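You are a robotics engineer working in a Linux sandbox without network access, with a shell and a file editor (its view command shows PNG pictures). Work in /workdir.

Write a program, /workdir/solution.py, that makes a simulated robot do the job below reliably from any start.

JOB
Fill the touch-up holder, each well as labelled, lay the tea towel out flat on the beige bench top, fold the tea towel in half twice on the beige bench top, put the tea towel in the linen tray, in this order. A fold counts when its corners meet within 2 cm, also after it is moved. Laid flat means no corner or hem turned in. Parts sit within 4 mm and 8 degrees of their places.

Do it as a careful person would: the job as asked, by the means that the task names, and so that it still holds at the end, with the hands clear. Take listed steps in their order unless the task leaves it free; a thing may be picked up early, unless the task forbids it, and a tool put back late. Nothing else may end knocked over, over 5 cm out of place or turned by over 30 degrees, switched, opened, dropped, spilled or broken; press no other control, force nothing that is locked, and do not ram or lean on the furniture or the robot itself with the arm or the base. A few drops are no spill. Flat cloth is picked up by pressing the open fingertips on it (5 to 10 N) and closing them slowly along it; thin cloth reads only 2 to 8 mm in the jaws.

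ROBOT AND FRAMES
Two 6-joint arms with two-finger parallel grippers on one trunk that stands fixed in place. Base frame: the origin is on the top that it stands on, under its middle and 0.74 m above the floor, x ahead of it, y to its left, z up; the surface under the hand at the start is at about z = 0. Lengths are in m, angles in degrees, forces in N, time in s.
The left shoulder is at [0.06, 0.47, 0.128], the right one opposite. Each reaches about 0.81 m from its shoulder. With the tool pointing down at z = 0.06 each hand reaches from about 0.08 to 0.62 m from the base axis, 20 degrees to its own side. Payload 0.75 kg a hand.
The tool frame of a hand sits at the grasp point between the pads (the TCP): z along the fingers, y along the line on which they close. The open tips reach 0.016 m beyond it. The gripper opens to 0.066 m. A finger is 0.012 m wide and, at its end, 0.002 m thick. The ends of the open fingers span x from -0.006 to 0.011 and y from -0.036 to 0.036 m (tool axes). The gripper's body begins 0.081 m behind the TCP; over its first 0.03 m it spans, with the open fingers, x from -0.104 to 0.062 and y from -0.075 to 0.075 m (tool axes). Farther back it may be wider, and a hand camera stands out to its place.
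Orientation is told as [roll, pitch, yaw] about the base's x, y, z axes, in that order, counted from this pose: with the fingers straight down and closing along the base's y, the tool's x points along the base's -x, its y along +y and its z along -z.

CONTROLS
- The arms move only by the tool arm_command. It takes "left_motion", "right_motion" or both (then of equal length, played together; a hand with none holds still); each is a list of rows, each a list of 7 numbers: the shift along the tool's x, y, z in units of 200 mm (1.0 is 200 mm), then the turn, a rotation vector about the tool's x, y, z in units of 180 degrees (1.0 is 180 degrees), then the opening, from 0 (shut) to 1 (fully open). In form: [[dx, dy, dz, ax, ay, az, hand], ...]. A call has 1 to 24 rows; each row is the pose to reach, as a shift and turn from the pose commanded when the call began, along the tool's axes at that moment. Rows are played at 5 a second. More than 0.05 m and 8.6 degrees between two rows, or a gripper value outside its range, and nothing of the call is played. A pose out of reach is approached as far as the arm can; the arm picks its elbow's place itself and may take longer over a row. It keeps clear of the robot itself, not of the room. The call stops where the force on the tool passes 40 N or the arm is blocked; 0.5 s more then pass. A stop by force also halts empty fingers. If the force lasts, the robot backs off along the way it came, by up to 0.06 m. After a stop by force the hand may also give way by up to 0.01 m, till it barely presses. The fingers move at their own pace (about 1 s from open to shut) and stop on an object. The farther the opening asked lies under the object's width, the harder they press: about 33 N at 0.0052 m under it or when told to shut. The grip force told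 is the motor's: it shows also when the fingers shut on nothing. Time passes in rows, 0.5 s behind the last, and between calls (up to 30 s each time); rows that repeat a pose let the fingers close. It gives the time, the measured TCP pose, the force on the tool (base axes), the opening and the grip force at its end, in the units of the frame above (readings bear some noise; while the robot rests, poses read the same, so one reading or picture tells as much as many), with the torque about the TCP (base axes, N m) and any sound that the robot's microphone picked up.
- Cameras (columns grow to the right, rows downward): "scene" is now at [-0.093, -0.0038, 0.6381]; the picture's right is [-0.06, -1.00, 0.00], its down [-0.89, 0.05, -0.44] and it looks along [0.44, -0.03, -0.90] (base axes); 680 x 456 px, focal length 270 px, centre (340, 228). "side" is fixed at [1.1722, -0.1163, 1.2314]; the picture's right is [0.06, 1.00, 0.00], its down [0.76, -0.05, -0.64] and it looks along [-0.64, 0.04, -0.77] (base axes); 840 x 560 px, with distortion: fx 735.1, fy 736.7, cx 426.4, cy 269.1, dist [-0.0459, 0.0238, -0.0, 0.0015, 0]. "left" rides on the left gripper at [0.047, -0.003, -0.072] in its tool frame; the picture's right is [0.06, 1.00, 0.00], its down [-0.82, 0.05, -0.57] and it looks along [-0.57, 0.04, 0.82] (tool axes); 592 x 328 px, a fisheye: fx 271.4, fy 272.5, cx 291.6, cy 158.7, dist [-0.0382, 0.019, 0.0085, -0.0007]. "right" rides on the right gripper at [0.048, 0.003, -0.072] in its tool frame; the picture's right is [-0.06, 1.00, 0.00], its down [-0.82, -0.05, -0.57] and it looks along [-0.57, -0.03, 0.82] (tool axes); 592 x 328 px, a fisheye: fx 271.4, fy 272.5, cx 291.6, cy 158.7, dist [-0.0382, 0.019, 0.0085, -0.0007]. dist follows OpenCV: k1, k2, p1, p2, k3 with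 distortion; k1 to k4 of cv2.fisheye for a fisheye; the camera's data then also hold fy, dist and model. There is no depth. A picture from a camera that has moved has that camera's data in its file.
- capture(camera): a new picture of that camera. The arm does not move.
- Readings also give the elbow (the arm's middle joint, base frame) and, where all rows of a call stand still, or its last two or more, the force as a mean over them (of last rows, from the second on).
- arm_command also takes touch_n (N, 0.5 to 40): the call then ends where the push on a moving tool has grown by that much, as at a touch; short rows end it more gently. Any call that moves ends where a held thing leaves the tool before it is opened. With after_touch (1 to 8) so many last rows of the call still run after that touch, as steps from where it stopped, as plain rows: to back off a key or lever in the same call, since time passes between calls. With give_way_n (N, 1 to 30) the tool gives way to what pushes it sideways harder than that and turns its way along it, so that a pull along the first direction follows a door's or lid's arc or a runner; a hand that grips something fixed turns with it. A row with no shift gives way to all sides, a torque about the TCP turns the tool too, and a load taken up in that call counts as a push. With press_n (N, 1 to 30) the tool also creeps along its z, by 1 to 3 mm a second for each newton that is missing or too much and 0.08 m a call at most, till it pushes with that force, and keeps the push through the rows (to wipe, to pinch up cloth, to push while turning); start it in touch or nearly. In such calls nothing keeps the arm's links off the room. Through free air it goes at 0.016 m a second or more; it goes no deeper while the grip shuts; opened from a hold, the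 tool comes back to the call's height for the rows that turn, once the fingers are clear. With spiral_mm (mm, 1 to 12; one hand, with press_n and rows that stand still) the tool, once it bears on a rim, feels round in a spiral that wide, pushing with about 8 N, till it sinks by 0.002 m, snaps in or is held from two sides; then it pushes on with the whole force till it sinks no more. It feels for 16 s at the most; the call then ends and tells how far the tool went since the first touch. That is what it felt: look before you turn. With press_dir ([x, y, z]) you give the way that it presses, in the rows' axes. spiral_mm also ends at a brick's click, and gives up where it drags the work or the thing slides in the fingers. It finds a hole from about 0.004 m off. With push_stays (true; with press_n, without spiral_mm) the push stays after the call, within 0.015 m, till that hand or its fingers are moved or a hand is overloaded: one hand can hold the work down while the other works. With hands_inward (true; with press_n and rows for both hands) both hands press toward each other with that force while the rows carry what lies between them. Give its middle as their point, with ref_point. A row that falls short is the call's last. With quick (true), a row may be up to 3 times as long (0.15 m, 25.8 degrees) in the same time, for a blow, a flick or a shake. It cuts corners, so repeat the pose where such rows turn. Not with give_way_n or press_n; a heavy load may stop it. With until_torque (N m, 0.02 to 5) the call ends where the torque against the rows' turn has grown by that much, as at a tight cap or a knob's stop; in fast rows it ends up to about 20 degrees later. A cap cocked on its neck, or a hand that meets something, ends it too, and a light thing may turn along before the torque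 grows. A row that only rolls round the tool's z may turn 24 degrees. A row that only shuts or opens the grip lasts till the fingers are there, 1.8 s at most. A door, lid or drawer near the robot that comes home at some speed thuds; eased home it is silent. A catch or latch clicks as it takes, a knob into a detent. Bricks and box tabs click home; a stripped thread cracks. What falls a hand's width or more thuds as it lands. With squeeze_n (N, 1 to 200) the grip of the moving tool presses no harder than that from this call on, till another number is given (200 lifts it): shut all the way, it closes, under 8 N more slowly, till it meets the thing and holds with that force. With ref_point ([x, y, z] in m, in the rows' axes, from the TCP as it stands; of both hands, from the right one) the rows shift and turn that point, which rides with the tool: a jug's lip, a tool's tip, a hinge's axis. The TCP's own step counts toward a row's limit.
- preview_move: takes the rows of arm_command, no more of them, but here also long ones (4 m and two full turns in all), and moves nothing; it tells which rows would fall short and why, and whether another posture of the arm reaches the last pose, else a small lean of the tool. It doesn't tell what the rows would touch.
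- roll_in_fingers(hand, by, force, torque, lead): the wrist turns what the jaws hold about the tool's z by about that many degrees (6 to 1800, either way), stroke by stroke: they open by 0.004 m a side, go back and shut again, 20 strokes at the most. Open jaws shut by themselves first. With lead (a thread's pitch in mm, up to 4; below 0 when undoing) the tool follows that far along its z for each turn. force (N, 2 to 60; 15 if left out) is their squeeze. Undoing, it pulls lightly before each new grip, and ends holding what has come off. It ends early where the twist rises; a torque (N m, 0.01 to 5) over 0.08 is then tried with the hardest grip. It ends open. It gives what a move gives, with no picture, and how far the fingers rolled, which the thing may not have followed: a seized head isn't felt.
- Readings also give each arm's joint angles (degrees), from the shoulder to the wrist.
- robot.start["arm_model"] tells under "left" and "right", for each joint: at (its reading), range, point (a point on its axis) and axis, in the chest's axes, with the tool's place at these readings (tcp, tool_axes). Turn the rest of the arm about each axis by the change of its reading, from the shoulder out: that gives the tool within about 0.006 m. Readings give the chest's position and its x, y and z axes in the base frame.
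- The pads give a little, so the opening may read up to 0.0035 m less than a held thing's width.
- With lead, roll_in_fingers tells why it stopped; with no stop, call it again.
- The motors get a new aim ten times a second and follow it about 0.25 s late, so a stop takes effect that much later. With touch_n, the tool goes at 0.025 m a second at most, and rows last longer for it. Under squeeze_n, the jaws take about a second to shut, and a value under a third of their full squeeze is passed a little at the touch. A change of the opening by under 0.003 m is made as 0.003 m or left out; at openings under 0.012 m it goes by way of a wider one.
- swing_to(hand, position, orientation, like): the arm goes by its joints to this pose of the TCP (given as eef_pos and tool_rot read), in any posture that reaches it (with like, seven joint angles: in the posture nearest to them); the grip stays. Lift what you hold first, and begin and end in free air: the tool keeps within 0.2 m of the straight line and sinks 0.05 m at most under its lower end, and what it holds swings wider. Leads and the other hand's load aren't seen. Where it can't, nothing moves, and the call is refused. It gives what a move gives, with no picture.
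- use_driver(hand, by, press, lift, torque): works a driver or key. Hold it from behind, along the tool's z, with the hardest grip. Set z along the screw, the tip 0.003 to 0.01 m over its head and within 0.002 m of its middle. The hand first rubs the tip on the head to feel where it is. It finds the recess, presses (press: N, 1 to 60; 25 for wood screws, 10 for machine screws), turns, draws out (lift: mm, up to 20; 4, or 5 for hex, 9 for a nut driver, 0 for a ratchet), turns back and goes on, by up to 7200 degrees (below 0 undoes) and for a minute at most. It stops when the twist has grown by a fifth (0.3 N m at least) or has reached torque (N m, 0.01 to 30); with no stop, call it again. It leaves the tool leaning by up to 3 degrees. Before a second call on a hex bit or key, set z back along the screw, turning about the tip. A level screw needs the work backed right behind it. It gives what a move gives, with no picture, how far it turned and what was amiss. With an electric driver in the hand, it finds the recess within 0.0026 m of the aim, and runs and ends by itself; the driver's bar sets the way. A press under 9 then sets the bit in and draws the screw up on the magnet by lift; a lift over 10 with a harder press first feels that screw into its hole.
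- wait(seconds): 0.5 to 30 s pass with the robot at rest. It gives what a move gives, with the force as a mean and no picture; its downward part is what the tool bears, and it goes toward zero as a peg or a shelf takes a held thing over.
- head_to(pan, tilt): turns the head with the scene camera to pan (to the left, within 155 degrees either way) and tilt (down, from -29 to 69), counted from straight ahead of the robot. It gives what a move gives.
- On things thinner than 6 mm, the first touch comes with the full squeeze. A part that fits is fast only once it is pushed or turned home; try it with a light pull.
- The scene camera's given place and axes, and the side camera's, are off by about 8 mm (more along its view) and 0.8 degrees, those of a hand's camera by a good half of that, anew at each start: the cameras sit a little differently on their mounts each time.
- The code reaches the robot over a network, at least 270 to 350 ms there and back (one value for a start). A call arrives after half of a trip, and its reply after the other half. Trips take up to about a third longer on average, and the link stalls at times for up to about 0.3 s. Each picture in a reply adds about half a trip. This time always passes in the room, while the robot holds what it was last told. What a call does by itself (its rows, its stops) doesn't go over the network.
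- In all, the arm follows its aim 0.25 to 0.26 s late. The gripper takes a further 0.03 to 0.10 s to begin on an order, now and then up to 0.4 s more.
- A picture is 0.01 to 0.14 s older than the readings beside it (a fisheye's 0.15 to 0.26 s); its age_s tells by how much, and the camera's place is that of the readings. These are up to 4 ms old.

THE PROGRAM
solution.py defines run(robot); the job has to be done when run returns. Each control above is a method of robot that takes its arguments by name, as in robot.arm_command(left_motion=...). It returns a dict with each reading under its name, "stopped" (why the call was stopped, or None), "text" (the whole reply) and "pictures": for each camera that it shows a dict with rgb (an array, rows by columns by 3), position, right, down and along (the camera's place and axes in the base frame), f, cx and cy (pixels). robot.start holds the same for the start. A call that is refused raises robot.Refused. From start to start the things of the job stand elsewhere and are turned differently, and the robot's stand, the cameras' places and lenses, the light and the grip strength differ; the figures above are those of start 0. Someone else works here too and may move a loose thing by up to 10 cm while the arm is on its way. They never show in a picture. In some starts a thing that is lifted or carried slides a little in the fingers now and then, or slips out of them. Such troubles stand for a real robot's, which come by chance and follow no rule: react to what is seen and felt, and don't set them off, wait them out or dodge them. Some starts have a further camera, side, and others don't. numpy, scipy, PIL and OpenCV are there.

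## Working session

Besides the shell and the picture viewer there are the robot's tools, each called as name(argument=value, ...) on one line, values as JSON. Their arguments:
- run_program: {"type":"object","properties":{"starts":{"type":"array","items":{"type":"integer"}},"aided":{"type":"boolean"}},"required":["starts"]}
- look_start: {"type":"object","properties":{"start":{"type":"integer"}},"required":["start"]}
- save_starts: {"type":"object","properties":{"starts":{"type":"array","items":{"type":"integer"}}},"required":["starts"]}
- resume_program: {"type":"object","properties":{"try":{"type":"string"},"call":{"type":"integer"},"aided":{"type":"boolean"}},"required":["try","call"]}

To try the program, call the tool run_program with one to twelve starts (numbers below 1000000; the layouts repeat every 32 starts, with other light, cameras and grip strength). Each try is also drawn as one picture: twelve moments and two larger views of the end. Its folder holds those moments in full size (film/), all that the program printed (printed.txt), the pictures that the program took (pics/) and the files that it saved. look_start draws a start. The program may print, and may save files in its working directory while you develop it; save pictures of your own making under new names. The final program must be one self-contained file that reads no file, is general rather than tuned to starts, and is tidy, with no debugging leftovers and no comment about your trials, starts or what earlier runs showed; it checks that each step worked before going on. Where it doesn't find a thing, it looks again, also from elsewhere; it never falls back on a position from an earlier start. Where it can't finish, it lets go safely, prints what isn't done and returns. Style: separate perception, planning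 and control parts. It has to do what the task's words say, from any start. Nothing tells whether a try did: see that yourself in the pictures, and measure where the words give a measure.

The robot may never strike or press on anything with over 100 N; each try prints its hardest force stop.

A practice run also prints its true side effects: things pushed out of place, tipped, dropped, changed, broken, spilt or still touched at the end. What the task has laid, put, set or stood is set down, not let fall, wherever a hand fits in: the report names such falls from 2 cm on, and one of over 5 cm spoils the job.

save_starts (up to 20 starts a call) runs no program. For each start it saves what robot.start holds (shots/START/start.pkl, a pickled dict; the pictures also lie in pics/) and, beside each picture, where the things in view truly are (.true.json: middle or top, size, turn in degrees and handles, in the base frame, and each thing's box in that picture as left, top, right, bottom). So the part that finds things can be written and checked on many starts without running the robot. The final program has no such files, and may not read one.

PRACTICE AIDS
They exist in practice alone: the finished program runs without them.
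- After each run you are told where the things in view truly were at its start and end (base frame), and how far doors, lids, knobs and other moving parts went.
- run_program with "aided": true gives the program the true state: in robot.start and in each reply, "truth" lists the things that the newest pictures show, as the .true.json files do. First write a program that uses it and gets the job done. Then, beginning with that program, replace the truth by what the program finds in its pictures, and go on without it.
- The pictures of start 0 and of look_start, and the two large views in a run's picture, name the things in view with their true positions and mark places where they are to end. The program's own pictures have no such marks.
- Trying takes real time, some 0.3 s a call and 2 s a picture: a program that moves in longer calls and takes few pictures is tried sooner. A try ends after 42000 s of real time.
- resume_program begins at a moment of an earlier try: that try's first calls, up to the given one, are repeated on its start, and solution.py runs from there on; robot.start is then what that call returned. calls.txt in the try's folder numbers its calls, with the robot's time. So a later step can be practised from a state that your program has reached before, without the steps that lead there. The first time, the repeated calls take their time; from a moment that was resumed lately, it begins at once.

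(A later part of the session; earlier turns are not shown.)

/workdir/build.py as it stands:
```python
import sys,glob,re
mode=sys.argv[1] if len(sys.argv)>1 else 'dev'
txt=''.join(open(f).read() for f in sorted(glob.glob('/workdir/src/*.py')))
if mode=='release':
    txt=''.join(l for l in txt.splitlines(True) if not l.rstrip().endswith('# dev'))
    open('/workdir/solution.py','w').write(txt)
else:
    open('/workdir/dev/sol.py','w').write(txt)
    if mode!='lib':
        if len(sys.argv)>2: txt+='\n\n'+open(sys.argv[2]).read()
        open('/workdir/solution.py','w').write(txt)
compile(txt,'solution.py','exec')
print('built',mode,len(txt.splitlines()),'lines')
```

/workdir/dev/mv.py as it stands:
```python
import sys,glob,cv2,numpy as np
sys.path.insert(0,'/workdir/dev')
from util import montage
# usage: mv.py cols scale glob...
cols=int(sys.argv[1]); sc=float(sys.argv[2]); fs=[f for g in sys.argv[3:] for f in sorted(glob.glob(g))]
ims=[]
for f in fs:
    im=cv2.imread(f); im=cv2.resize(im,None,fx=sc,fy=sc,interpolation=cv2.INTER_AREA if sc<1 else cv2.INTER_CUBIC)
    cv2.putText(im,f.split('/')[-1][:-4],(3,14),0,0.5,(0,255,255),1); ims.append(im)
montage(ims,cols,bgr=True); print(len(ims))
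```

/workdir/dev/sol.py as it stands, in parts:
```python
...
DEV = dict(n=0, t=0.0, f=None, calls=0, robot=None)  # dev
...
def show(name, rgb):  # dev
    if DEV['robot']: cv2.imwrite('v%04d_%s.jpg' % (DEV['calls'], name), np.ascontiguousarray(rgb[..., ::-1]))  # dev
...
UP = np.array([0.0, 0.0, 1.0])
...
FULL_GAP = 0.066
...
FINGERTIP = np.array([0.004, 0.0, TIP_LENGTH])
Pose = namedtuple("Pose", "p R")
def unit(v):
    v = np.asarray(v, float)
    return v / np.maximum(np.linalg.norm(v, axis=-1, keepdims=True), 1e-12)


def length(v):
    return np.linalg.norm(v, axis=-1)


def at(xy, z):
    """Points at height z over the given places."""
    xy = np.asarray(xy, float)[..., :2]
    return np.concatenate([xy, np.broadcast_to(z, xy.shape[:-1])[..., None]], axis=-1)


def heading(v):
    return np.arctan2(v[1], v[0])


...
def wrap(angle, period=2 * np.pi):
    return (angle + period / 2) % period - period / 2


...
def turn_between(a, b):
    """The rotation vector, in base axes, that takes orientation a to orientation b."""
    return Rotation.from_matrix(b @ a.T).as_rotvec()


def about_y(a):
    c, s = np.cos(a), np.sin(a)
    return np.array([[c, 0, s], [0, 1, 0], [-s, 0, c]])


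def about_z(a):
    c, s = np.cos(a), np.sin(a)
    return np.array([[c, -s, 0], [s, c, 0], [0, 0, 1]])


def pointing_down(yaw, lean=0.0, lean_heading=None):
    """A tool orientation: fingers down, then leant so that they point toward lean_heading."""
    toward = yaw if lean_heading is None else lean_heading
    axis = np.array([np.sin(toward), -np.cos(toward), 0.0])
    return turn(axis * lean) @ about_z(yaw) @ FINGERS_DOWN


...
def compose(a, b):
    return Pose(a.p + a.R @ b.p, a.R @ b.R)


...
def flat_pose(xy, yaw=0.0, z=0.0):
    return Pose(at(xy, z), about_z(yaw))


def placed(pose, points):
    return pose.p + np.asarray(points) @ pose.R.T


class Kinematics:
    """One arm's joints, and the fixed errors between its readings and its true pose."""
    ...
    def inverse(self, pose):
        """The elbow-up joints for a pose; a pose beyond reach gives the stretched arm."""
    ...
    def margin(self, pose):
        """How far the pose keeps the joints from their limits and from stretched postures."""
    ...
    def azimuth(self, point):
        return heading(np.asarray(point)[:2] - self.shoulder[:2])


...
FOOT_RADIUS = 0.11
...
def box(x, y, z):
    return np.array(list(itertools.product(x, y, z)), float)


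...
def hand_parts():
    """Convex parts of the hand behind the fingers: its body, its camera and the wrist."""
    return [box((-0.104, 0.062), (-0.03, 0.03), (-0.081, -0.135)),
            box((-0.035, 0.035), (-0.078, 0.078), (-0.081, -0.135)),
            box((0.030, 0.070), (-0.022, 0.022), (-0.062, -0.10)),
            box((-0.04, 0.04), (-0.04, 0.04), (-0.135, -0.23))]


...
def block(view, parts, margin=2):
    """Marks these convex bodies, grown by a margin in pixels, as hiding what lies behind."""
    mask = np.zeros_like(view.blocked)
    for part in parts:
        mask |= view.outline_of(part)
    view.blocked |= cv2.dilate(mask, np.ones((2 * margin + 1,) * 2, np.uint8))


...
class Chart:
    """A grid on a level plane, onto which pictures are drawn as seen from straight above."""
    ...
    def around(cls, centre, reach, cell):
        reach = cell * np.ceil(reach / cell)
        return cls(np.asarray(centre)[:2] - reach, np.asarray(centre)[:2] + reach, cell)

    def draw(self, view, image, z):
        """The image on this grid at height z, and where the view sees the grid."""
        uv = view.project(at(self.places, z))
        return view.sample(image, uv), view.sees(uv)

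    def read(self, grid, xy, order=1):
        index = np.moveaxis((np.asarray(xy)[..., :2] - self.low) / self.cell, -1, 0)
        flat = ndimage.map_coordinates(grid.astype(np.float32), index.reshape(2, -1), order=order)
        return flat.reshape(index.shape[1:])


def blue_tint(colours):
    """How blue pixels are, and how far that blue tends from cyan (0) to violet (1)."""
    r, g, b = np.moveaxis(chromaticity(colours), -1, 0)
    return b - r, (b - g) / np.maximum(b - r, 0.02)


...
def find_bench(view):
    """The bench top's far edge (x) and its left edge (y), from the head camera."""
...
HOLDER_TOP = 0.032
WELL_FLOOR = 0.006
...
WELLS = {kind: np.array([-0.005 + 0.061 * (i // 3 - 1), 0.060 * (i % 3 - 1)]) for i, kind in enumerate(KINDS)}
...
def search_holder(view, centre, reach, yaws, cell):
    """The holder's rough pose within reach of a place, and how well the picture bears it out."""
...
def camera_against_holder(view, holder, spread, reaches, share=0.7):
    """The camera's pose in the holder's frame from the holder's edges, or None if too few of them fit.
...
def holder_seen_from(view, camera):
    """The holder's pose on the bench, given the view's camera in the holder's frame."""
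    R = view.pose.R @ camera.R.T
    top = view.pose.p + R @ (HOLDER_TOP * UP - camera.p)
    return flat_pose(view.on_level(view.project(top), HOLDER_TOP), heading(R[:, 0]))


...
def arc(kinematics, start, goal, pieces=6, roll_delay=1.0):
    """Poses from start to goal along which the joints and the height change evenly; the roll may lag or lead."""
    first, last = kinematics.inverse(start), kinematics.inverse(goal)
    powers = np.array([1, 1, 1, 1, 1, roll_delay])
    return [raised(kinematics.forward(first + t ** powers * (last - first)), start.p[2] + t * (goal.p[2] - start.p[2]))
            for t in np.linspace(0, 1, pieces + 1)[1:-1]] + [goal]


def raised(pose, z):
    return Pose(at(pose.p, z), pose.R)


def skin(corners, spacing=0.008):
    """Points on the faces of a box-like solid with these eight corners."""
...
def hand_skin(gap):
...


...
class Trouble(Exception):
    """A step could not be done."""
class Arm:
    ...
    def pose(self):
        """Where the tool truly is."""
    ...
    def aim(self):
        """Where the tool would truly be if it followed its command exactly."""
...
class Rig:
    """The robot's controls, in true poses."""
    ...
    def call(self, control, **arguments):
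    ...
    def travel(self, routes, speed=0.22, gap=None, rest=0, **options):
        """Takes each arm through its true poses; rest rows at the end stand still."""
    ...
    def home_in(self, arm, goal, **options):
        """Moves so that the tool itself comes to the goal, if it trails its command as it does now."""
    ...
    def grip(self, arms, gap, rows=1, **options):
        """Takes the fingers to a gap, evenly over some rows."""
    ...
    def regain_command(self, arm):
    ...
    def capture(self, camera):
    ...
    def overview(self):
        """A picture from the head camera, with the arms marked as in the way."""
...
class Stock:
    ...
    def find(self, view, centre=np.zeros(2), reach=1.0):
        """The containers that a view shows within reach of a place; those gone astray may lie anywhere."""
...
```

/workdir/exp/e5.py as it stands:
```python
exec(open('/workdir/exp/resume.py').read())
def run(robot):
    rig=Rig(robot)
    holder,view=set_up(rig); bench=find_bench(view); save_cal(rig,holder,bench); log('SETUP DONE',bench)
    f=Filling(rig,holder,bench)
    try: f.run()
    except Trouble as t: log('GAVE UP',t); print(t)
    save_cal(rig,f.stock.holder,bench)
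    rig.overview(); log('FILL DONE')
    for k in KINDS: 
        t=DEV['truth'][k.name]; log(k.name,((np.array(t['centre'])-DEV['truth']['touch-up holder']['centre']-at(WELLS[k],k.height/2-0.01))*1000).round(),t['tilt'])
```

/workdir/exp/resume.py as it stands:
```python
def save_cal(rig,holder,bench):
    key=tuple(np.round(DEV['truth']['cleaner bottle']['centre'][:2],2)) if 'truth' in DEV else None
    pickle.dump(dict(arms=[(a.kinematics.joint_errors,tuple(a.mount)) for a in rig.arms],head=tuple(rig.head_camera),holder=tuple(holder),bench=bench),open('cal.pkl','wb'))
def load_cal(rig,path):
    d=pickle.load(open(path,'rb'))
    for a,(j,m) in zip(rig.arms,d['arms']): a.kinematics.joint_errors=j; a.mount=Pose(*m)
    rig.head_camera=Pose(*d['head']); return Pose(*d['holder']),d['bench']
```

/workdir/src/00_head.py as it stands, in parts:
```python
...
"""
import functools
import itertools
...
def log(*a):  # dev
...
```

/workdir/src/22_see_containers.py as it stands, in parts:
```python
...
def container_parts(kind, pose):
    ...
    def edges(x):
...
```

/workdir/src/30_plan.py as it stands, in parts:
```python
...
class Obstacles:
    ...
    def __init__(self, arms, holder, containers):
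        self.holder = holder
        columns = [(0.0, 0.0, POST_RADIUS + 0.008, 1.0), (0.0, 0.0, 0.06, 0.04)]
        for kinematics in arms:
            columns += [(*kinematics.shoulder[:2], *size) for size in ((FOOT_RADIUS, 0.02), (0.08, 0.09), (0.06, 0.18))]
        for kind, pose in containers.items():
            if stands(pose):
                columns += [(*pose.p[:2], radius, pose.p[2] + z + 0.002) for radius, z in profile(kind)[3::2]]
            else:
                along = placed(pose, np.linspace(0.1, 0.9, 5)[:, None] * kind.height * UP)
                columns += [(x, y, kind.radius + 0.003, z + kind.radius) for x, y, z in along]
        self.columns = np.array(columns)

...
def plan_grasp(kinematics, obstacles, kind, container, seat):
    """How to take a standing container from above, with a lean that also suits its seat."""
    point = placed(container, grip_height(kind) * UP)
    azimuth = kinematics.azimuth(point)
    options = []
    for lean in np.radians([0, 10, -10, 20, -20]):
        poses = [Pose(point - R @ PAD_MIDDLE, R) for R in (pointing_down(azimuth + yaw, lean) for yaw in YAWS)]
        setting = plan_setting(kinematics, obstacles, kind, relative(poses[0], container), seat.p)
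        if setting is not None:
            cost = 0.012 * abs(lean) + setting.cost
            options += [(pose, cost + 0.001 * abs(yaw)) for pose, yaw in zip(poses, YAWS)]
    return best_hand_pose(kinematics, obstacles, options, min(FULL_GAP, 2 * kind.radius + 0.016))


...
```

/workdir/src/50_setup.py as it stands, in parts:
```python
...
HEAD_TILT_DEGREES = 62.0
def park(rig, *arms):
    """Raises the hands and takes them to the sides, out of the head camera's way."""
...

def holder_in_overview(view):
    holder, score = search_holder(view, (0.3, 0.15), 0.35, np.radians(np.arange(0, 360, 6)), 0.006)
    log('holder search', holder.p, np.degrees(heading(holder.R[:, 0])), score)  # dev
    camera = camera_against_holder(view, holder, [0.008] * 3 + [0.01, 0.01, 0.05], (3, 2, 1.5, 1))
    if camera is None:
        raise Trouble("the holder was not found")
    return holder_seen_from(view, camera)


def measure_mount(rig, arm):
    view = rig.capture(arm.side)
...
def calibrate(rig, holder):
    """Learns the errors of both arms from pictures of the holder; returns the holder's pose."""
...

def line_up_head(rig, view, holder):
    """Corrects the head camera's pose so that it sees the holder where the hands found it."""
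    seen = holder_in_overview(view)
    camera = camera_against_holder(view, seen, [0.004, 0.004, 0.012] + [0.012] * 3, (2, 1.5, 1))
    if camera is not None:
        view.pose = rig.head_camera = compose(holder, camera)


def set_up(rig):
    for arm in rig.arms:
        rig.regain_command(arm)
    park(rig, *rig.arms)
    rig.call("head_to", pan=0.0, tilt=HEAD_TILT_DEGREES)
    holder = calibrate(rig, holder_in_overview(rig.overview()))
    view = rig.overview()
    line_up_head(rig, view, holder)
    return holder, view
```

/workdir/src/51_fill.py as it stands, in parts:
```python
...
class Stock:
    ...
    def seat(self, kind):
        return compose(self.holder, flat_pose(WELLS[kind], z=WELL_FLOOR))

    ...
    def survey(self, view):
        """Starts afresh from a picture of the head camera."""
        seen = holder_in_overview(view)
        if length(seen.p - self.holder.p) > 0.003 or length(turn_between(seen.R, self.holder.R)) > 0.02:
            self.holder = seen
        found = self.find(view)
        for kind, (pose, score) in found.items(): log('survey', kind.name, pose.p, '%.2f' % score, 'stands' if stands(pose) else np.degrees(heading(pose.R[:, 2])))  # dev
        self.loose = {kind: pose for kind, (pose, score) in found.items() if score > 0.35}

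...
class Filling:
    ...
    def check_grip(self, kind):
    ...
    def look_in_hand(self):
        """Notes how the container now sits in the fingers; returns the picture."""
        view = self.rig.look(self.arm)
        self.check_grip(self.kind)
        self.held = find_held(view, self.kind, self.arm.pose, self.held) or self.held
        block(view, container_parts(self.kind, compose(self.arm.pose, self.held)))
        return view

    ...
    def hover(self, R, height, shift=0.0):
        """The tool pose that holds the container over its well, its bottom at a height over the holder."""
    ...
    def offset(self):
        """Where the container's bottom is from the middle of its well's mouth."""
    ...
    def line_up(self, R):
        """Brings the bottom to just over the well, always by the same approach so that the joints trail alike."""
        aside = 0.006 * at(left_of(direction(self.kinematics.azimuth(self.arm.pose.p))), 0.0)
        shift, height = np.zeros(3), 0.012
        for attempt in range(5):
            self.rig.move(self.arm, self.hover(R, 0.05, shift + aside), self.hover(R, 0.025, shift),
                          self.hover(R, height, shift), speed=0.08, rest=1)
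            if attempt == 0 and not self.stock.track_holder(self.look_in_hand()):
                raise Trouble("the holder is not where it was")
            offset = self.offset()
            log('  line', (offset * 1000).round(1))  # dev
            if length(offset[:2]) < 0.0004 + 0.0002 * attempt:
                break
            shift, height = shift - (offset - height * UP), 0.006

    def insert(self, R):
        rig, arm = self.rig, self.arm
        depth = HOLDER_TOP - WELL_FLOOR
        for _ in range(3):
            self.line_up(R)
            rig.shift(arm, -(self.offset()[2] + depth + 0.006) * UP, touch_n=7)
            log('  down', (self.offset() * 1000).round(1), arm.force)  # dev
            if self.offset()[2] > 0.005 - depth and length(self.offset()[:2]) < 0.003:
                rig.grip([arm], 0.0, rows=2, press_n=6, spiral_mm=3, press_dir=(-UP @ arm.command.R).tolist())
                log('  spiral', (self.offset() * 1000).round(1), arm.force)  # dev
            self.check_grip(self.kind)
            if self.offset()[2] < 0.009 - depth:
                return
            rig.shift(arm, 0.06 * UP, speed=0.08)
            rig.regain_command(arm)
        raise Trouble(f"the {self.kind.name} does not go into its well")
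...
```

run_program(starts=[3], aided=true)

```text
start 3: the program ran to its end; ended at 112 s after 333 calls; force stops 0; side effects: none; picture: runs/017_start3/film.png
truly, at the start (base frame, m): cleaner bottle middle [0.02, 0.119, 0.053], turned 103.0 degrees; swab tube middle [0.246, 0.178, 0.043], turned -152.0 degrees; cavity paint pot middle [0.138, 0.194, 0.03], turned 89.0 degrees; primer pot middle [0.128, 0.013, 0.03], turned 33.0 degrees; thinner bottle middle [0.149, 0.367, 0.04], turned -27.0 degrees; polish jar middle [0.267, 0.046, 0.028], turned 110.0 degrees; grease pot middle [0.061, 0.225, 0.028], turned 131.0 degrees; brush tube middle [0.097, 0.32, 0.043], turned -17.0 degrees; sanding paste pot middle [0.368, 0.143, 0.028], turned -160.0 degrees; tea towel middle [0.422, -0.061, 0.026], its own corners [[0.414, -0.081, 0.001], [0.311, -0.14, 0.027], [0.391, 0.006, 0.001], [0.54, -0.034, 0.001]], 20% lying open; beige bench top top [0.21, -0.07, 0.0], turned 90.0 degrees; tray top [0.36, -0.465, 0.004], turned 90.0 degrees; touch-up holder middle [0.425, 0.27, 0.016], turned 90.0 degrees
truly, at the end (base frame, m): cleaner bottle middle [0.02, 0.119, 0.053], turned 103.0 degrees; swab tube middle [0.246, 0.178, 0.043], turned -152.0 degrees; cavity paint pot middle [0.138, 0.194, 0.03], turned 89.0 degrees; primer pot middle [0.128, 0.013, 0.03], turned 33.0 degrees; thinner bottle middle [0.149, 0.367, 0.04], turned -27.0 degrees; polish jar middle [0.267, 0.046, 0.028], turned 110.0 degrees; grease pot middle [0.061, 0.225, 0.028], turned 131.0 degrees; brush tube middle [0.097, 0.32, 0.043], turned -17.0 degrees; sanding paste pot middle [0.368, 0.143, 0.028], turned -160.0 degrees; tea towel middle [0.422, -0.061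, 0.026], its own corners [[0.414, -0.081, 0.001], [0.311, -0.14, 0.027], [0.391, 0.006, 0.001], [0.54, -0.034, 0.001]], 20% lying open; beige bench top top [0.21, -0.07, 0.0], turned 90.0 degrees; tray top [0.36, -0.465, 0.004], turned 90.0 degrees; linen tray middle [0.36, -0.465, 0.015], turned 90.0 degrees; touch-up holder middle [0.425, 0.27, 0.016], turned 90.0 degrees; steel parts dish middle [0.07, 0.76, 0.191], turned 90.0 degrees
```

```bash
cd /workdir/dev; cat > t19.py <<'EOF'
from util import *
o=pickle.load(open('../runs/017_start3/prev.pkl','rb'))
K=Kinematics('left')
from collections import Counter
print(Counter(('body' in t, 'short' in t) for _,_,t in o)); print(o[0][2][:300])
rows=[]
for p,cl,t in o:
    p=Pose(*p); q=K.inverse(p); near='arm' if length(p.p[:2]-K.shoulder[:2])<0.21 else 'post'
    rows.append((near,cl,'body' in t,length(p.p[:2]-K.shoulder[:2]) if near=='arm' else length(p.p[:2]),np.degrees(wrap(heading(-p.R[:,0])-K.azimuth(p.p))),np.degrees(q[1]),np.degrees(q[2]),t))
for near in ('arm','post'):
    R=[r for r in rows if r[0]==near]
    for lo in np.arange(0,0.05,0.005):
        S=[r for r in R if lo<=r[1]<lo+0.005]; print(near,'%.3f'%lo,len(S),sum(r[2] for r in S))
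for r in sorted([r for r in rows if r[2]],key=lambda r:-r[1])[:25]: print(r[0],'cl %.3f r %.3f yaw %.0f q1 %.0f q2 %.0f'%(r[1],*r[3:7]), r[7][r[7].find('row'):][:90].replace('\n',' '))
EOF
python3 t19.py
```

```text
Counter({(False, False): 220, (True, True): 65, (False, True): 45})
left hand would fall short: row 7, 8 (row 7: the arm would meet the robot's body; short by 0.017 m and 0.0 degrees; no clear posture reaches the last pose from here)
arm 0.000 28 17
arm 0.005 28 17
arm 0.010 19 13
arm 0.015 20 10
arm 0.020 35 5
arm 0.025 24 2
arm 0.030 22 1
arm 0.035 30 0
arm 0.040 19 0
arm 0.045 15 0
post 0.000 14 0
post 0.005 16 0
post 0.010 18 0
post 0.015 6 0
post 0.020 11 0
post 0.025 5 0
post 0.030 8 0
post 0.035 2 0
post 0.040 7 0
post 0.045 3 0
arm cl 0.033 r 0.155 yaw 57 q1 -19 q2 145 row 8 (row 8: the arm would meet the robot's body; short by 0.018 m and 0.0 degrees; no cl
arm cl 0.029 r 0.148 yaw 36 q1 -25 q2 148 row 8 (row 8: the arm would meet the robot's body; short by 0.018 m and 0.0 degrees; no cl
arm cl 0.027 r 0.171 yaw 75 q1 -21 q2 149 row 8 (row 8: the arm would meet the robot's body; short by 0.008 m and 0.0 degrees; no cl
arm cl 0.024 r 0.167 yaw -68 q1 -21 q2 150 row 8 (row 8: the arm would meet the robot's body; short by 0.012 m and 0.0 degrees; no cl
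arm cl 0.023 r 0.158 yaw 59 q1 -25 q2 148 row 8 (row 8: the arm would meet the robot's body; short by 0.013 m and 0.0 degrees; no cl
arm cl 0.021 r 0.153 yaw 49 q1 -22 q2 150 row 8 (row 8: the arm would meet the robot's body; short by 0.017 m and 0.0 degrees; no cl
arm cl 0.021 r 0.151 yaw -40 q1 -22 q2 150 row 8 (row 8: the arm would meet the robot's body; short by 0.019 m and 0.0 degrees; no cl
arm cl 0.020 r 0.164 yaw -81 q1 -24 q2 151 row 8 (row 8: the arm would meet the robot's body; short by 0.013 m and 0.0 degrees; no cl
arm cl 0.019 r 0.155 yaw 123 q1 -23 q2 150 row 8 (row 8: the arm would meet the robot's body; short by 0.026 m and 0.0 degrees; no cl
arm cl 0.018 r 0.160 yaw -89 q1 -26 q2 153 row 8 (row 8: the arm would meet the robot's body; short by 0.014 m and 0.0 degrees; no cl
arm cl 0.017 r 0.134 yaw 37 q1 -29 q2 151 row 7, 8 (row 7: the arm would meet the robot's body; short by 0.011 m and 0.0 degrees; no
arm cl 0.016 r 0.145 yaw 41 q1 -34 q2 153 row 7, 8 (row 7: the arm would meet the robot's body; short by 0.005 m and 0.0 degrees; no
arm cl 0.016 r 0.161 yaw 101 q1 -27 q2 153 row 8 (row 8: the arm would meet the robot's body; short by 0.033 m and 0.0 degrees; no cl
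arm cl 0.016 r 0.125 yaw 29 q1 -22 q2 148 row 7, 8 (row 7: the arm would meet the robot's body; short by 0.011 m and 0.0 degrees; no
arm cl 0.016 r 0.159 yaw -97 q1 -27 q2 153 row 8 (row 8: the arm would meet the robot's body; short by 0.014 m and 0.0 degrees; no cl
arm cl 0.015 r 0.157 yaw 88 q1 -22 q2 152 row 8 (row 8: the arm would meet the robot's body; short by 0.037 m and 0.0 degrees; no cl
arm cl 0.015 r 0.142 yaw 48 q1 -17 q2 148 row 7, 8 (row 7: the arm would meet the robot's body; short by 0.011 m and 0.0 degrees; no
arm cl 0.015 r 0.157 yaw 90 q1 -28 q2 153 row 8 (row 8: the arm would meet the robot's body; short by 0.036 m and 0.0 degrees; no cl
arm cl 0.015 r 0.160 yaw 113 q1 -30 q2 151 row 8 (row 8: the arm would meet the robot's body; short by 0.007 m and 0.0 degrees; no cl
arm cl 0.015 r 0.158 yaw 74 q1 -30 q2 151 row 8 (row 8: the arm would meet the robot's body; short by 0.006 m and 0.0 degrees; no cl
arm cl 0.014 r 0.135 yaw -31 q1 -17 q2 148 row 7, 8 (row 7: the arm would meet the robot's body; short by 0.014 m and 0.0 degrees; no
arm cl 0.014 r 0.157 yaw 80 q1 -25 q2 152 row 8 (row 8: the arm would meet the robot's body; short by 0.032 m and 0.0 degrees; no cl
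arm cl 0.014 r 0.157 yaw -77 q1 -25 q2 152 row 8 (row 8: the arm would meet the robot's body; short by 0.029 m and 0.0 degrees; no cl
arm cl 0.014 r 0.138 yaw 33 q1 -25 q2 152 row 8 (row 8: the arm would meet the robot's body; short by 0.024 m and 0.0 degrees; no cl
arm cl 0.014 r 0.160 yaw 63 q1 -27 q2 153 row 8 (row 8: the arm would meet the robot's body; short by 0.008 m and 0.0 degrees; no cl
```

```bash
cd /workdir/dev; cat > t19.py <<'EOF'
from util import *
o=pickle.load(open('../runs/017_start3/prev.pkl','rb'))
K=Kinematics('left')
print([t[:200] for _,_,t in o if 'short' in t and 'body' not in t][:2])
D=[(Pose(*p),'body' in t) for p,cl,t in o if length(np.array(p[0][:2])-K.shoulder[:2])<0.21]
y=np.array([b for _,b in D])
def score(f,name):
    f=np.array(f); thr=f[y].max(); errs=[((f<=t)!=y).sum() for t in f]
    return (int((f[~y]<=thr).sum()),min(errs),name,round(thr,3),round(f[np.argmin(errs)],3))
res=[]
parts=hand_parts()
sets={'all':hand_skin(0.045),'nocam':np.vstack([skin(p,0.01) for p in parts[:2]+parts[3:]]),'b0':skin(parts[0],0.01),'b1':skin(parts[1],0.01),'cam':skin(parts[2],0.01),'box':skin(box((-0.104,0.062),(-0.075,0.075),(-0.081,-0.11)),0.01)}
for n,S in sets.items():
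    P=[placed(p,S) for p,_ in D]
    for h in np.arange(0.08,0.3,0.02):
        res.append(score([np.hypot(length(q[:,:2]-K.shoulder[:2]),np.maximum(q[:,2]-h,0)).min() for q in P],(n,'capsule',round(h,2))))
        res.append(score([np.where(q[:,2]<h,length(q[:,:2]-K.shoulder[:2]),1).min() for q in P],(n,'col',round(h,2))))
    f=[]
    for (p,_),q in zip(D,P):
        j=K.inverse(p); d=about_z(j[0])@about_y(j[1])@UP; t=np.clip((q-K.shoulder)@d,0,0.3); f.append(length(q-K.shoulder-t[:,None]*d).min())
    res.append(score(f,(n,'upper')))
res.append(score([-K.inverse(p)[2] for p,_ in D],'q2'))
print(len(D),y.sum())
for r in sorted(res,key=lambda r:r[:2])[:10]: print(r)
EOF
python3 t19.py
```

```text
['left hand would fall short: row 3, 4, 5, 6, 7, 8 (row 3: joint 6 at its end (1 is at the shoulder); short by 0.025 m and 73.0 degrees; another posture of the arm reaches the last pose)', 'left hand would fall short: row 4, 5, 6, 7, 8 (row 4: joint 6 at its end (1 is at the shoulder); short by 0.026 m and 43.0 degrees; another posture of the arm reaches the last pose)']
240 65
(22, np.int64(14), ('all', 'col', np.float64(0.08)), np.float64(0.122), np.float64(0.111))
(42, np.int64(19), ('all', 'col', np.float64(0.1)), np.float64(0.114), np.float64(0.101))
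(64, np.int64(33), ('all', 'col', np.float64(0.12)), np.float64(0.109), np.float64(0.094))
(90, np.int64(44), ('all', 'capsule', np.float64(0.08)), np.float64(0.11), np.float64(0.094))
(93, np.int64(43), ('nocam', 'capsule', np.float64(0.14)), np.float64(0.096), np.float64(0.08))
(97, np.int64(44), ('nocam', 'capsule', np.float64(0.16)), np.float64(0.096), np.float64(0.08))
(97, np.int64(66), ('box', 'capsule', np.float64(0.12)), np.float64(0.092), np.float64(0.02))
(97, np.int64(66), ('box', 'col', np.float64(0.16)), np.float64(0.09), np.float64(0.027))
(98, np.int64(41), ('nocam', 'upper'), np.float64(0.098), np.float64(0.08))
(98, np.int64(44), ('nocam', 'col', np.float64(0.18)), np.float64(0.096), np.float64(0.08))
```

```bash
cd /workdir; python3 - <<'EOF'
p='src/30_plan.py'; s=open(p).read()
s=s.replace("((FOOT_RADIUS, 0.02), (0.08, 0.09), (0.06, 0.18))","((FOOT_RADIUS, 0.075), (0.08, 0.11), (0.06, 0.18))")
s=s.replace("for lean in np.radians([0, 10, -10, 20, -20]):\n        poses = [Pose(point","for lean in np.radians([0, 10, -10, 20, -20]):\n        poses = [Pose(point")
open(p,'w').write(s)
p='src/50_setup.py'; s=open(p).read()
s=s.replace('''def holder_in_overview(view):
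    holder, score = search_holder(view, (0.3, 0.15), 0.35, np.radians(np.arange(0, 360, 6)), 0.006)
    log('holder search', holder.p, np.degrees(heading(holder.R[:, 0])), score)  # dev
    camera = camera_against_holder(view, holder, [0.008] * 3 + [0.01, 0.01, 0.05], (3, 2, 1.5, 1))
    if camera is None:
        raise Trouble("the holder was not found")
    return holder_seen_from(view, camera)


''','')
open(p,'w').write(s)
p='src/22_see_containers.py'; s=open(p).read()
s+='''

def seat_in(holder, kind):
    return compose(holder, flat_pose(WELLS[kind], z=WELL_FLOOR))


def holder_in_overview(view, seated=()):
    """The holder's pose in a picture of the head camera, or None; seated are the kinds that stand in it."""
    holder, score = search_holder(view, (0.3, 0.15), 0.35, np.radians(np.arange(0, 360, 4)), 0.006)
    log('holder search', holder.p, np.degrees(heading(holder.R[:, 0])), score)  # dev
    view = copy.copy(view)
    view.blocked = view.blocked.copy()
    block(view, [part for kind in seated for part in container_parts(kind, seat_in(holder, kind))], margin=1)
    camera = camera_against_holder(view, holder, [0.008] * 3 + [0.01, 0.01, 0.05], (3, 2, 1.5, 1), share=0.6)
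    return None if camera is None else holder_seen_from(view, camera)
'''
open(p,'w').write(s)
p='src/00_head.py'; s=open(p).read()
s=s.replace("import functools","import copy\nimport functools")
open(p,'w').write(s)
p='src/51_fill.py'; s=open(p).read()
s=s.replace("        return compose(self.holder, flat_pose(WELLS[kind], z=WELL_FLOOR))","        return seat_in(self.holder, kind)")
s=s.replace('''        seen = holder_in_overview(view)
        if length(seen.p - self.holder.p) > 0.003 or length(turn_between(seen.R, self.holder.R)) > 0.02:
''','''        seen = holder_in_overview(view, self.seated) or self.holder
        if length(seen.p - self.holder.p) > 0.003 or length(turn_between(seen.R, self.holder.R)) > 0.04:
''')
old=s[s.index("            offset = self.offset()\n            log('  line'"):s.index("            self.check_grip(self.kind)\n            if self.offset()[2] < 0.009")]
new='''            offset = self.offset()
            log('  line', (offset * 1000).round(1))  # dev
            if length(offset[:2]) < 0.0008 + 0.0002 * attempt:
                break
            shift, height = shift - 0.7 / (1 + 0.4 * attempt) * (offset - height * UP), 0.007

    def insert(self, R):
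        rig, arm = self.rig, self.arm
        depth = HOLDER_TOP - WELL_FLOOR
        for attempt in range(4):
            self.line_up(R)
            rig.shift(arm, -(self.offset()[2] + depth + 0.006) * UP, touch_n=7)
            log('  down', (self.offset() * 1000).round(1), arm.force)  # dev
            if attempt and self.offset()[2] > -0.0015:
                rig.grip([arm], 0.0, rows=2, press_n=6, spiral_mm=2, press_dir=(-UP @ arm.command.R).tolist())
                log('  spiral', (self.offset() * 1000).round(1), arm.force)  # dev
            for _ in range(2):
                if 0.005 - depth < self.offset()[2] < -0.0015:
                    rig.home_in(arm, self.hover(R, -depth - 0.006), touch_n=12)
                    log('  on down', (self.offset() * 1000).round(1), arm.force)  # dev
'''
s=s.replace(old,new)
open(p,'w').write(s)
p='src/50_setup.py'; s=open(p).read()
s=s.replace('''    seen = holder_in_overview(view)
    camera = camera_against_holder(view, seen, [0.004, 0.004, 0.012] + [0.012] * 3, (2, 1.5, 1))
    if camera is not None:
        view.pose = rig.head_camera = compose(holder, camera)
''','''    camera = camera_against_holder(view, seen, [0.004, 0.004, 0.012] + [0.012] * 3, (2, 1.5, 1))
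    if camera is not None:
        view.pose = rig.head_camera = compose(holder, camera)
''').replace("def line_up_head(rig, view, holder):","def line_up_head(rig, view, seen, holder):")
old=s[s.index("def set_up"):]
new='''def find_holder(rig):
    """A picture of the head camera that shows the holder, and the holder's pose in it."""
    for pan in (0.0, 12.0, -8.0):
        rig.call("head_to", pan=pan, tilt=HEAD_TILT_DEGREES)
        view = rig.overview()
        holder = holder_in_overview(view)
        if holder is not None:
            return view, holder
    raise Trouble("the holder was not found")


def set_up(rig):
    """Calibrates on the holder, anew if that is moved meanwhile; returns its pose and the bench's edges."""
    for arm in rig.arms:
        rig.regain_command(arm)
    park(rig, *rig.arms)
    _, before = find_holder(rig)
    for _ in range(3):
        holder = calibrate(rig, before)
        view, after = find_holder(rig)
        if length(after.p - before.p) < 0.004 and length(turn_between(after.R, before.R)) < 0.03:
            line_up_head(rig, view, after, holder)
            return holder, find_bench(view)
        before = after
    raise Trouble("the holder does not stay in its place")
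'''
s=s.replace(old,new)
open(p,'w').write(s)
p='exp/e5.py'; s=open(p).read()
s=s.replace("holder,view=set_up(rig); bench=find_bench(view);","holder,bench=set_up(rig);")
open(p,'w').write(s)
EOF
python3 build.py dev exp/e5.py; cat dev/t16.py; cd dev; time python3 t16.py | cut -c1-200 | tail -36
```

```text
built dev 1674 lines
from util import *
np.set_printoptions(precision=1)
ks=[Kinematics('left'),Kinematics('right')]
t=time.time()
for s in range(32):
    st,th=start(s)
    if any(n not in th for n in NAMES): print(s,'missing'); continue
    holder=flat_pose(th['touch-up holder']['centre']); loose={k:flat_pose(th[k.name]['centre']) for k in KINDS}; seated={}
    out=[]
    while loose:
        gs={k:plan_grasp(ks[0],Obstacles(ks,holder,{**{a:b for a,b in loose.items() if a!=k},**seated}),k,loose[k],compose(holder,flat_pose(WELLS[k],z=WELL_FLOOR))) for k in loose}
        k=min(gs,key=lambda k:(-min(gs[k].clearance,0.007) if gs[k] else 1,k.height)); g=gs[k]
        if g is None: out.append('NONE'); break
        held=relative(g.pose,loose.pop(k)); seat=compose(holder,flat_pose(WELLS[k],z=WELL_FLOOR)); ob=Obstacles(ks,holder,{**loose,**seated})
        se=plan_setting(ks[0],ob,k,held,seat.p); seated[k]=seat
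        lean=round(np.degrees(np.arccos(-g.pose.R[2,2])))
        if g.clearance<0.007 or se.clearance<0.007 or lean>10: out.append('%s %.0f/%.0f lean %d yaw %.0f/%.0f'%(k.name[:5],g.clearance*1000,se.clearance*1000,lean,np.degrees(ks[0].inverse(g.pose)[5]),np.degrees(ks[0].inverse(se.pose)[5])))
    print(s,out)
print(time.time()-t)
0 []
1 []
2 []
3 ['thinn 8/12 lean 20 yaw -11/31']
4 []
5 []
6 ['sandi 14/12 lean 20 yaw -26/0']
7 []
8 []
9 []
10 []
11 []
12 []
13 []
14 []
15 []
16 []
17 []
18 []
19 []
20 []
21 []
22 []
23 []
24 []
25 []
26 []
27 []
28 []
29 ['cavit 10/12 lean 20 yaw -106/0']
30 []
31 []
57.878172159194946
real	0m58.577s
user	0m57.570s
sys	0m0.215s
```

```bash
cd /workdir; cat > exp/tw.py <<'EOF'
exec(open('/workdir/exp/resume.py').read())
def begin(robot,cal):
    rig=Rig(robot); holder,bench=load_cal(rig,cal); save_cal(rig,holder,bench)
    for a in rig.arms: a.told_gap=FULL_GAP if a.gap>0.02 else 0.0
    rig.overview()
    return rig,holder,bench
def corners(): return np.array(DEV['truth']['tea towel']['own_corners'])
def snap(rig,name,cams=('side',)):
    ims=[]
    for c in cams:
        im=rig.capture(c).rgb
        ims.append(im[60:500,130:680] if c=='side' else im)
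    H=max(i.shape[0] for i in ims)
    show(name, np.hstack([np.pad(i,((0,H-i.shape[0]),(0,0),(0,0))) for i in ims]))
    t=DEV['truth'].get('tea towel'); c=corners()
    log(name,t['own_corners'],'open',t['lies_open'],'top',t['top_z'],'sides',length(c-np.roll(c,-1,0)).round(3),'diag',length(c[:2]-c[2:]).round(3))
    return c
def state(*arms):
    for a in arms: log('   ',a.side,'pos',a.pose.p,'err',((a.read.p-a.command.p)*1000).round(),'F',a.force,'gap',a.gap)
def cloth_mask(view):
    blue,_=blue_tint(view.colour)
    core=(blue>0.04)&(view.blocked==0)
    return core,blue>-0.075
def cloth_chart(view,centre,reach,cell=0.002,z=0.003):
    ch=Chart.around(centre,reach,cell); col,seen=ch.draw(view,view.colour,z)
    blue,_=blue_tint(col); core=(blue>0.04)&seen
    near=ndimage.distance_transform_edt(~core)*cell<0.008
    m=ndimage.binary_fill_holes(ndimage.binary_opening((blue>-0.075)&near&seen))
    return ch,col,m
def inward(view,c,z=0.003):
    ch,col,m=cloth_chart(view,c,0.05,z=z); P=ch.places[m&(length(ch.places-c[:2])<0.04)]
    return unit(P.mean(0)-c[:2])
def tip_pose(a,tip,closing=None,least=0,lean_to=None):
    """fingertips' middle at tip; closing = heading of the line on which the fingers close"""
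    K=a.kinematics; az=K.azimuth(tip)
    best=None
    for lean in np.radians(np.arange(least,80,2.5)):
        for dy in np.radians([0,10,-10,20,-20,30,-30,45,-45,60,-60,90]):
            if dy and lean<np.radians(10)+abs(dy)/2: continue
            yaw=az if closing is None else az+wrap(closing-np.pi/2-az+dy,np.pi)
            R=pointing_down(yaw,lean); pose=Pose(np.array(tip)-R@FINGERTIP,R)
            if K.margin(pose)>0.06: return pose
    raise Trouble('out of reach %s'%tip)
def tip(a): return placed(a.pose,FINGERTIP)
def pinch(rig,goals,gap=0.035,press=6,rows=8):
    """goals: arm -> pose with the tips at the bench"""
    rig.travel({a:[raised(a.aim,max(a.aim.p[2],0.17))]+arc(a.kinematics,raised(a.aim,max(a.aim.p[2],0.17)),raised(g,0.15)) for a,g in goals.items()},gap=gap)
    for a in goals: rig.regain_command(a)
    rig.travel({a:[raised(g,0.06)] for a,g in goals.items()},speed=0.12)
    for a,g in goals.items():
        rig.home_in(a,raised(g,g.p[2]-0.012),touch_n=4); state(a)
        rig.grip([a],0.0,rows=rows,press_n=press,press_dir=(-UP@a.command.R).tolist()); state(a)
def carry(rig,tips,speed=0.15,**kw):
    """tips: arm -> list of tip points; the hands keep their yaw and lean as needed"""
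    routes={}
    for a,pts in tips.items():
        routes[a]=[]; closing=heading(a.aim.R[:,1])
        for p in pts: routes[a].append(air_pose(a,p,closing))
    return rig.travel(routes,speed=speed,**kw)
def air_pose(a,p,closing=None):
    K=a.kinematics; az=K.azimuth(p); yaw=heading(a.aim.R[:,1])-np.pi/2 if closing is None else closing-np.pi/2
    yaw=az+wrap(yaw-az)
    for lean in np.radians(np.arange(0,100,2.5)):
        R=pointing_down(yaw,lean,az); pose=Pose(np.array(p)-R@FINGERTIP,R)
        if K.margin(pose)>0.06: return pose
    raise Trouble('out of reach %s'%p)
EOF
cat > exp/e8.py <<'EOF'
exec(open('/workdir/exp/tw.py').read())
def run(robot):
    rig,holder,bench=begin(robot,'/workdir/runs/016_start0/cal.pkl'); L,R=rig.arms
    view=rig.overview(); c=snap(rig,'start',('side','scene'))
    goals={}
    for a,i in ((L,2),(R,1)):
        d=inward(view,c[i],c[i][2]); log('inward',d)
        goals[a]=tip_pose(a,at(c[i][:2]+0.022*d,0.0),heading(d)+np.pi/2)
    pinch(rig,goals); snap(rig,'pinched',('side','left','right'))
    y=-0.07
    carry(rig,{a:[at(tip(a),0.15),[0.36,y+s*0.11,0.40]] for a,s in ((L,1),(R,-1))}); state(L,R); snap(rig,'lifted',('side','scene'))
    for a in rig.arms: rig.regain_command(a)
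    stop=carry(rig,{a:[[0.36,y+s*0.24,0.40]] for a,s in ((L,1),(R,-1))},touch_n=3); state(L,R); snap(rig,'taut',('side','scene'))
    snap(rig,'taut2',('left','right'))
    half=length(tip(L)-tip(R))/2; log('half',half)
EOF
python3 build.py dev exp/e8.py; tail -2 runs/016_start0/calls.txt
```

```text
built dev 1678 lines
238 427.3 s swing_to
239 427.7 s capture
```

resume_program(try="runs/016_start0", call=239, aided=true)

```text
start 0: the program ran to its end; ended at 464 s after 25 calls; force stops 0; side effects: tk towel is still touched; picture: runs/018_start0/film.png
truly, at the start (base frame, m): cleaner bottle middle [0.035, 0.133, 0.053], turned -175.0 degrees; swab tube middle [0.122, 0.154, 0.043], turned -133.0 degrees; cavity paint pot middle [0.221, 0.215, 0.03], turned 92.0 degrees; primer pot middle [0.304, 0.379, 0.03], turned -76.0 degrees; thinner bottle middle [0.389, 0.181, 0.04], turned 47.0 degrees; polish jar middle [0.181, 0.385, 0.028], turned 116.0 degrees; grease pot middle [0.268, 0.461, 0.028], turned -78.0 degrees; brush tube middle [0.024, 0.278, 0.043], turned 170.0 degrees; sanding paste pot middle [0.326, 0.313, 0.028], turned -26.0 degrees; tea towel middle [0.434, -0.061, 0.021], its own corners [[0.446, -0.108, 0.002], [0.314, -0.132, 0.01], [0.495, 0.01, 0.03], [0.559, -0.116, 0.001]], 22% lying open; beige bench top top [0.26, -0.02, 0.0], turned 90.0 degrees; tray top [0.41, -0.415, 0.004], turned 90.0 degrees; touch-up holder middle [0.475, 0.32, 0.016], turned 90.0 degrees; linen tray middle [0.41, -0.415, 0.015], turned 90.0 degrees
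truly, at the end (base frame, m): cleaner bottle middle [0.403, 0.261, 0.059], turned -161.0 degrees; swab tube middle [0.402, 0.322, 0.049], turned -78.0 degrees; cavity paint pot middle [0.402, 0.383, 0.036], turned 136.0 degrees; primer pot middle [0.464, 0.262, 0.036], turned -83.0 degrees; thinner bottle middle [0.463, 0.321, 0.046], turned 38.0 degrees; polish jar middle [0.465, 0.382, 0.034], turned 139.0 degrees; grease pot middle [0.525, 0.261, 0.034], turned -100.0 degrees; brush tube middle [0.526, 0.321, 0.049], turned -106.0 degrees; sanding paste pot middle [0.526, 0.382, 0.034], turned -5.0 degrees; tea towel middle [0.4, -0.162, 0.271], its own corners [[0.383, -0.235, 0.27], [0.362, -0.179, 0.368], [0.375, -0.18, 0.129], [0.461, -0.151, 0.037]], 12% lying open; beige bench top top [0.26, -0.02, 0.0], turned 90.0 degrees; tray top [0.41, -0.415, 0.004], turned 90.0 degrees
```

```bash
cd /workdir; cut -c1-260 runs/018_start0/log.txt; python3 dev/mv.py 1 0.8 'runs/018_start0/v*_start.jpg' 'runs/018_start0/v*_pinched.jpg' 'runs/018_start0/v*_lifted.jpg'
```

```text
[4 0] start [[0.446, -0.108, 0.002], [0.314, -0.132, 0.01], [0.495, 0.01, 0.03], [0.559, -0.116, 0.001]] open 0.22 top 0.068 sides [0.134 0.231 0.144 0.113] diag [0.131 0.246]
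[4 0] inward [-0.6869 -0.7268]
[4 0] inward [0.9519 0.3065]
[5 434]    SHORT left hand out of reach, approached as far as the arm can row 13 (row 13: the arm is stretched; short by 0.003 m and 0.0 degrees)
[9 440]    stopped: stopped in row 2 (left hand): the force on the tool changed by as much as was asked; the commanded pose now lies on the row's line, as far along as the tool got
[9 440]     left pos [ 0.4807 -0.0006  0.0282] err [0. 0. 0.] F [-2.8  3.1 -0.1] gap 0.0348
[10 444]     left pos [ 0.4828 -0.004   0.0189] err [0. 0. 0.] F [1.4 0.7 9.6] gap 0.0
[11 447]    stopped: stopped in row 2 (right hand): the force on the tool changed by as much as was asked; the commanded pose now lies on the row's line, as far along as the tool got
[11 447]     right pos [ 0.3414 -0.1209  0.0196] err [0. 0. 0.] F [ 0.4 -0.3  3.3] gap 0.0349
[12 451]     right pos [ 0.3431 -0.1193  0.0193] err [0. 0. 0.] F [-0.3 -1.   7.5] gap 0.0022
[15 451] pinched [[0.448, -0.113, 0.001], [0.318, -0.112, 0.001], [0.516, -0.007, 0.002], [0.558, -0.117, 0.001]] open 0.24 top 0.054 sides [0.13  0.224 0.118 0.11 ] diag [0.126 0.24 ]
[16 456]     left pos [0.3562 0.0417 0.4018] err [  3.  -3. -13.] F [-0.1  0.  -2.9] gap 0.0
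[16 456]     right pos [ 0.3603 -0.1831  0.4107] err [ 0. -1. -6.] F [-4.2 -4.1 -7. ] gap 0.0019
[18 456] lifted [[0.382, -0.233, 0.272], [0.36, -0.179, 0.369], [0.37, -0.179, 0.13], [0.457, -0.154, 0.038]] open 0.13 top 0.435 sides [0.113 0.239 0.129 0.258] diag [0.152 0.346]
[21 461]    stopped: stopped in row 1 (left hand): the force on the tool changed by as much as was asked; the commanded pose now lies on the row's line, as far along as the tool got
[21 461]     left pos [0.3552 0.0451 0.4069] err [0. 0. 0.] F [-0.2 -0.7  1.1] gap 0.0
[21 461]     right pos [ 0.3629 -0.1831  0.4096] err [0. 0. 0.] F [-3.2 -2.8 -5.9] gap 0.0019
[23 461] taut [[0.383, -0.235, 0.27], [0.362, -0.179, 0.367], [0.373, -0.181, 0.128], [0.463, -0.152, 0.037]] open 0.13 top 0.433 sides [0.114 0.239 0.131 0.26 ] diag [0.152 0.346]
[25 461] taut2 [[0.383, -0.234, 0.27], [0.362, -0.179, 0.368], [0.373, -0.18, 0.129], [0.462, -0.151, 0.037]] open 0.12 top 0.434 sides [0.114 0.239 0.131 0.26 ] diag [0.151 0.347]
[25 461] half 0.11098244206240311
3
```

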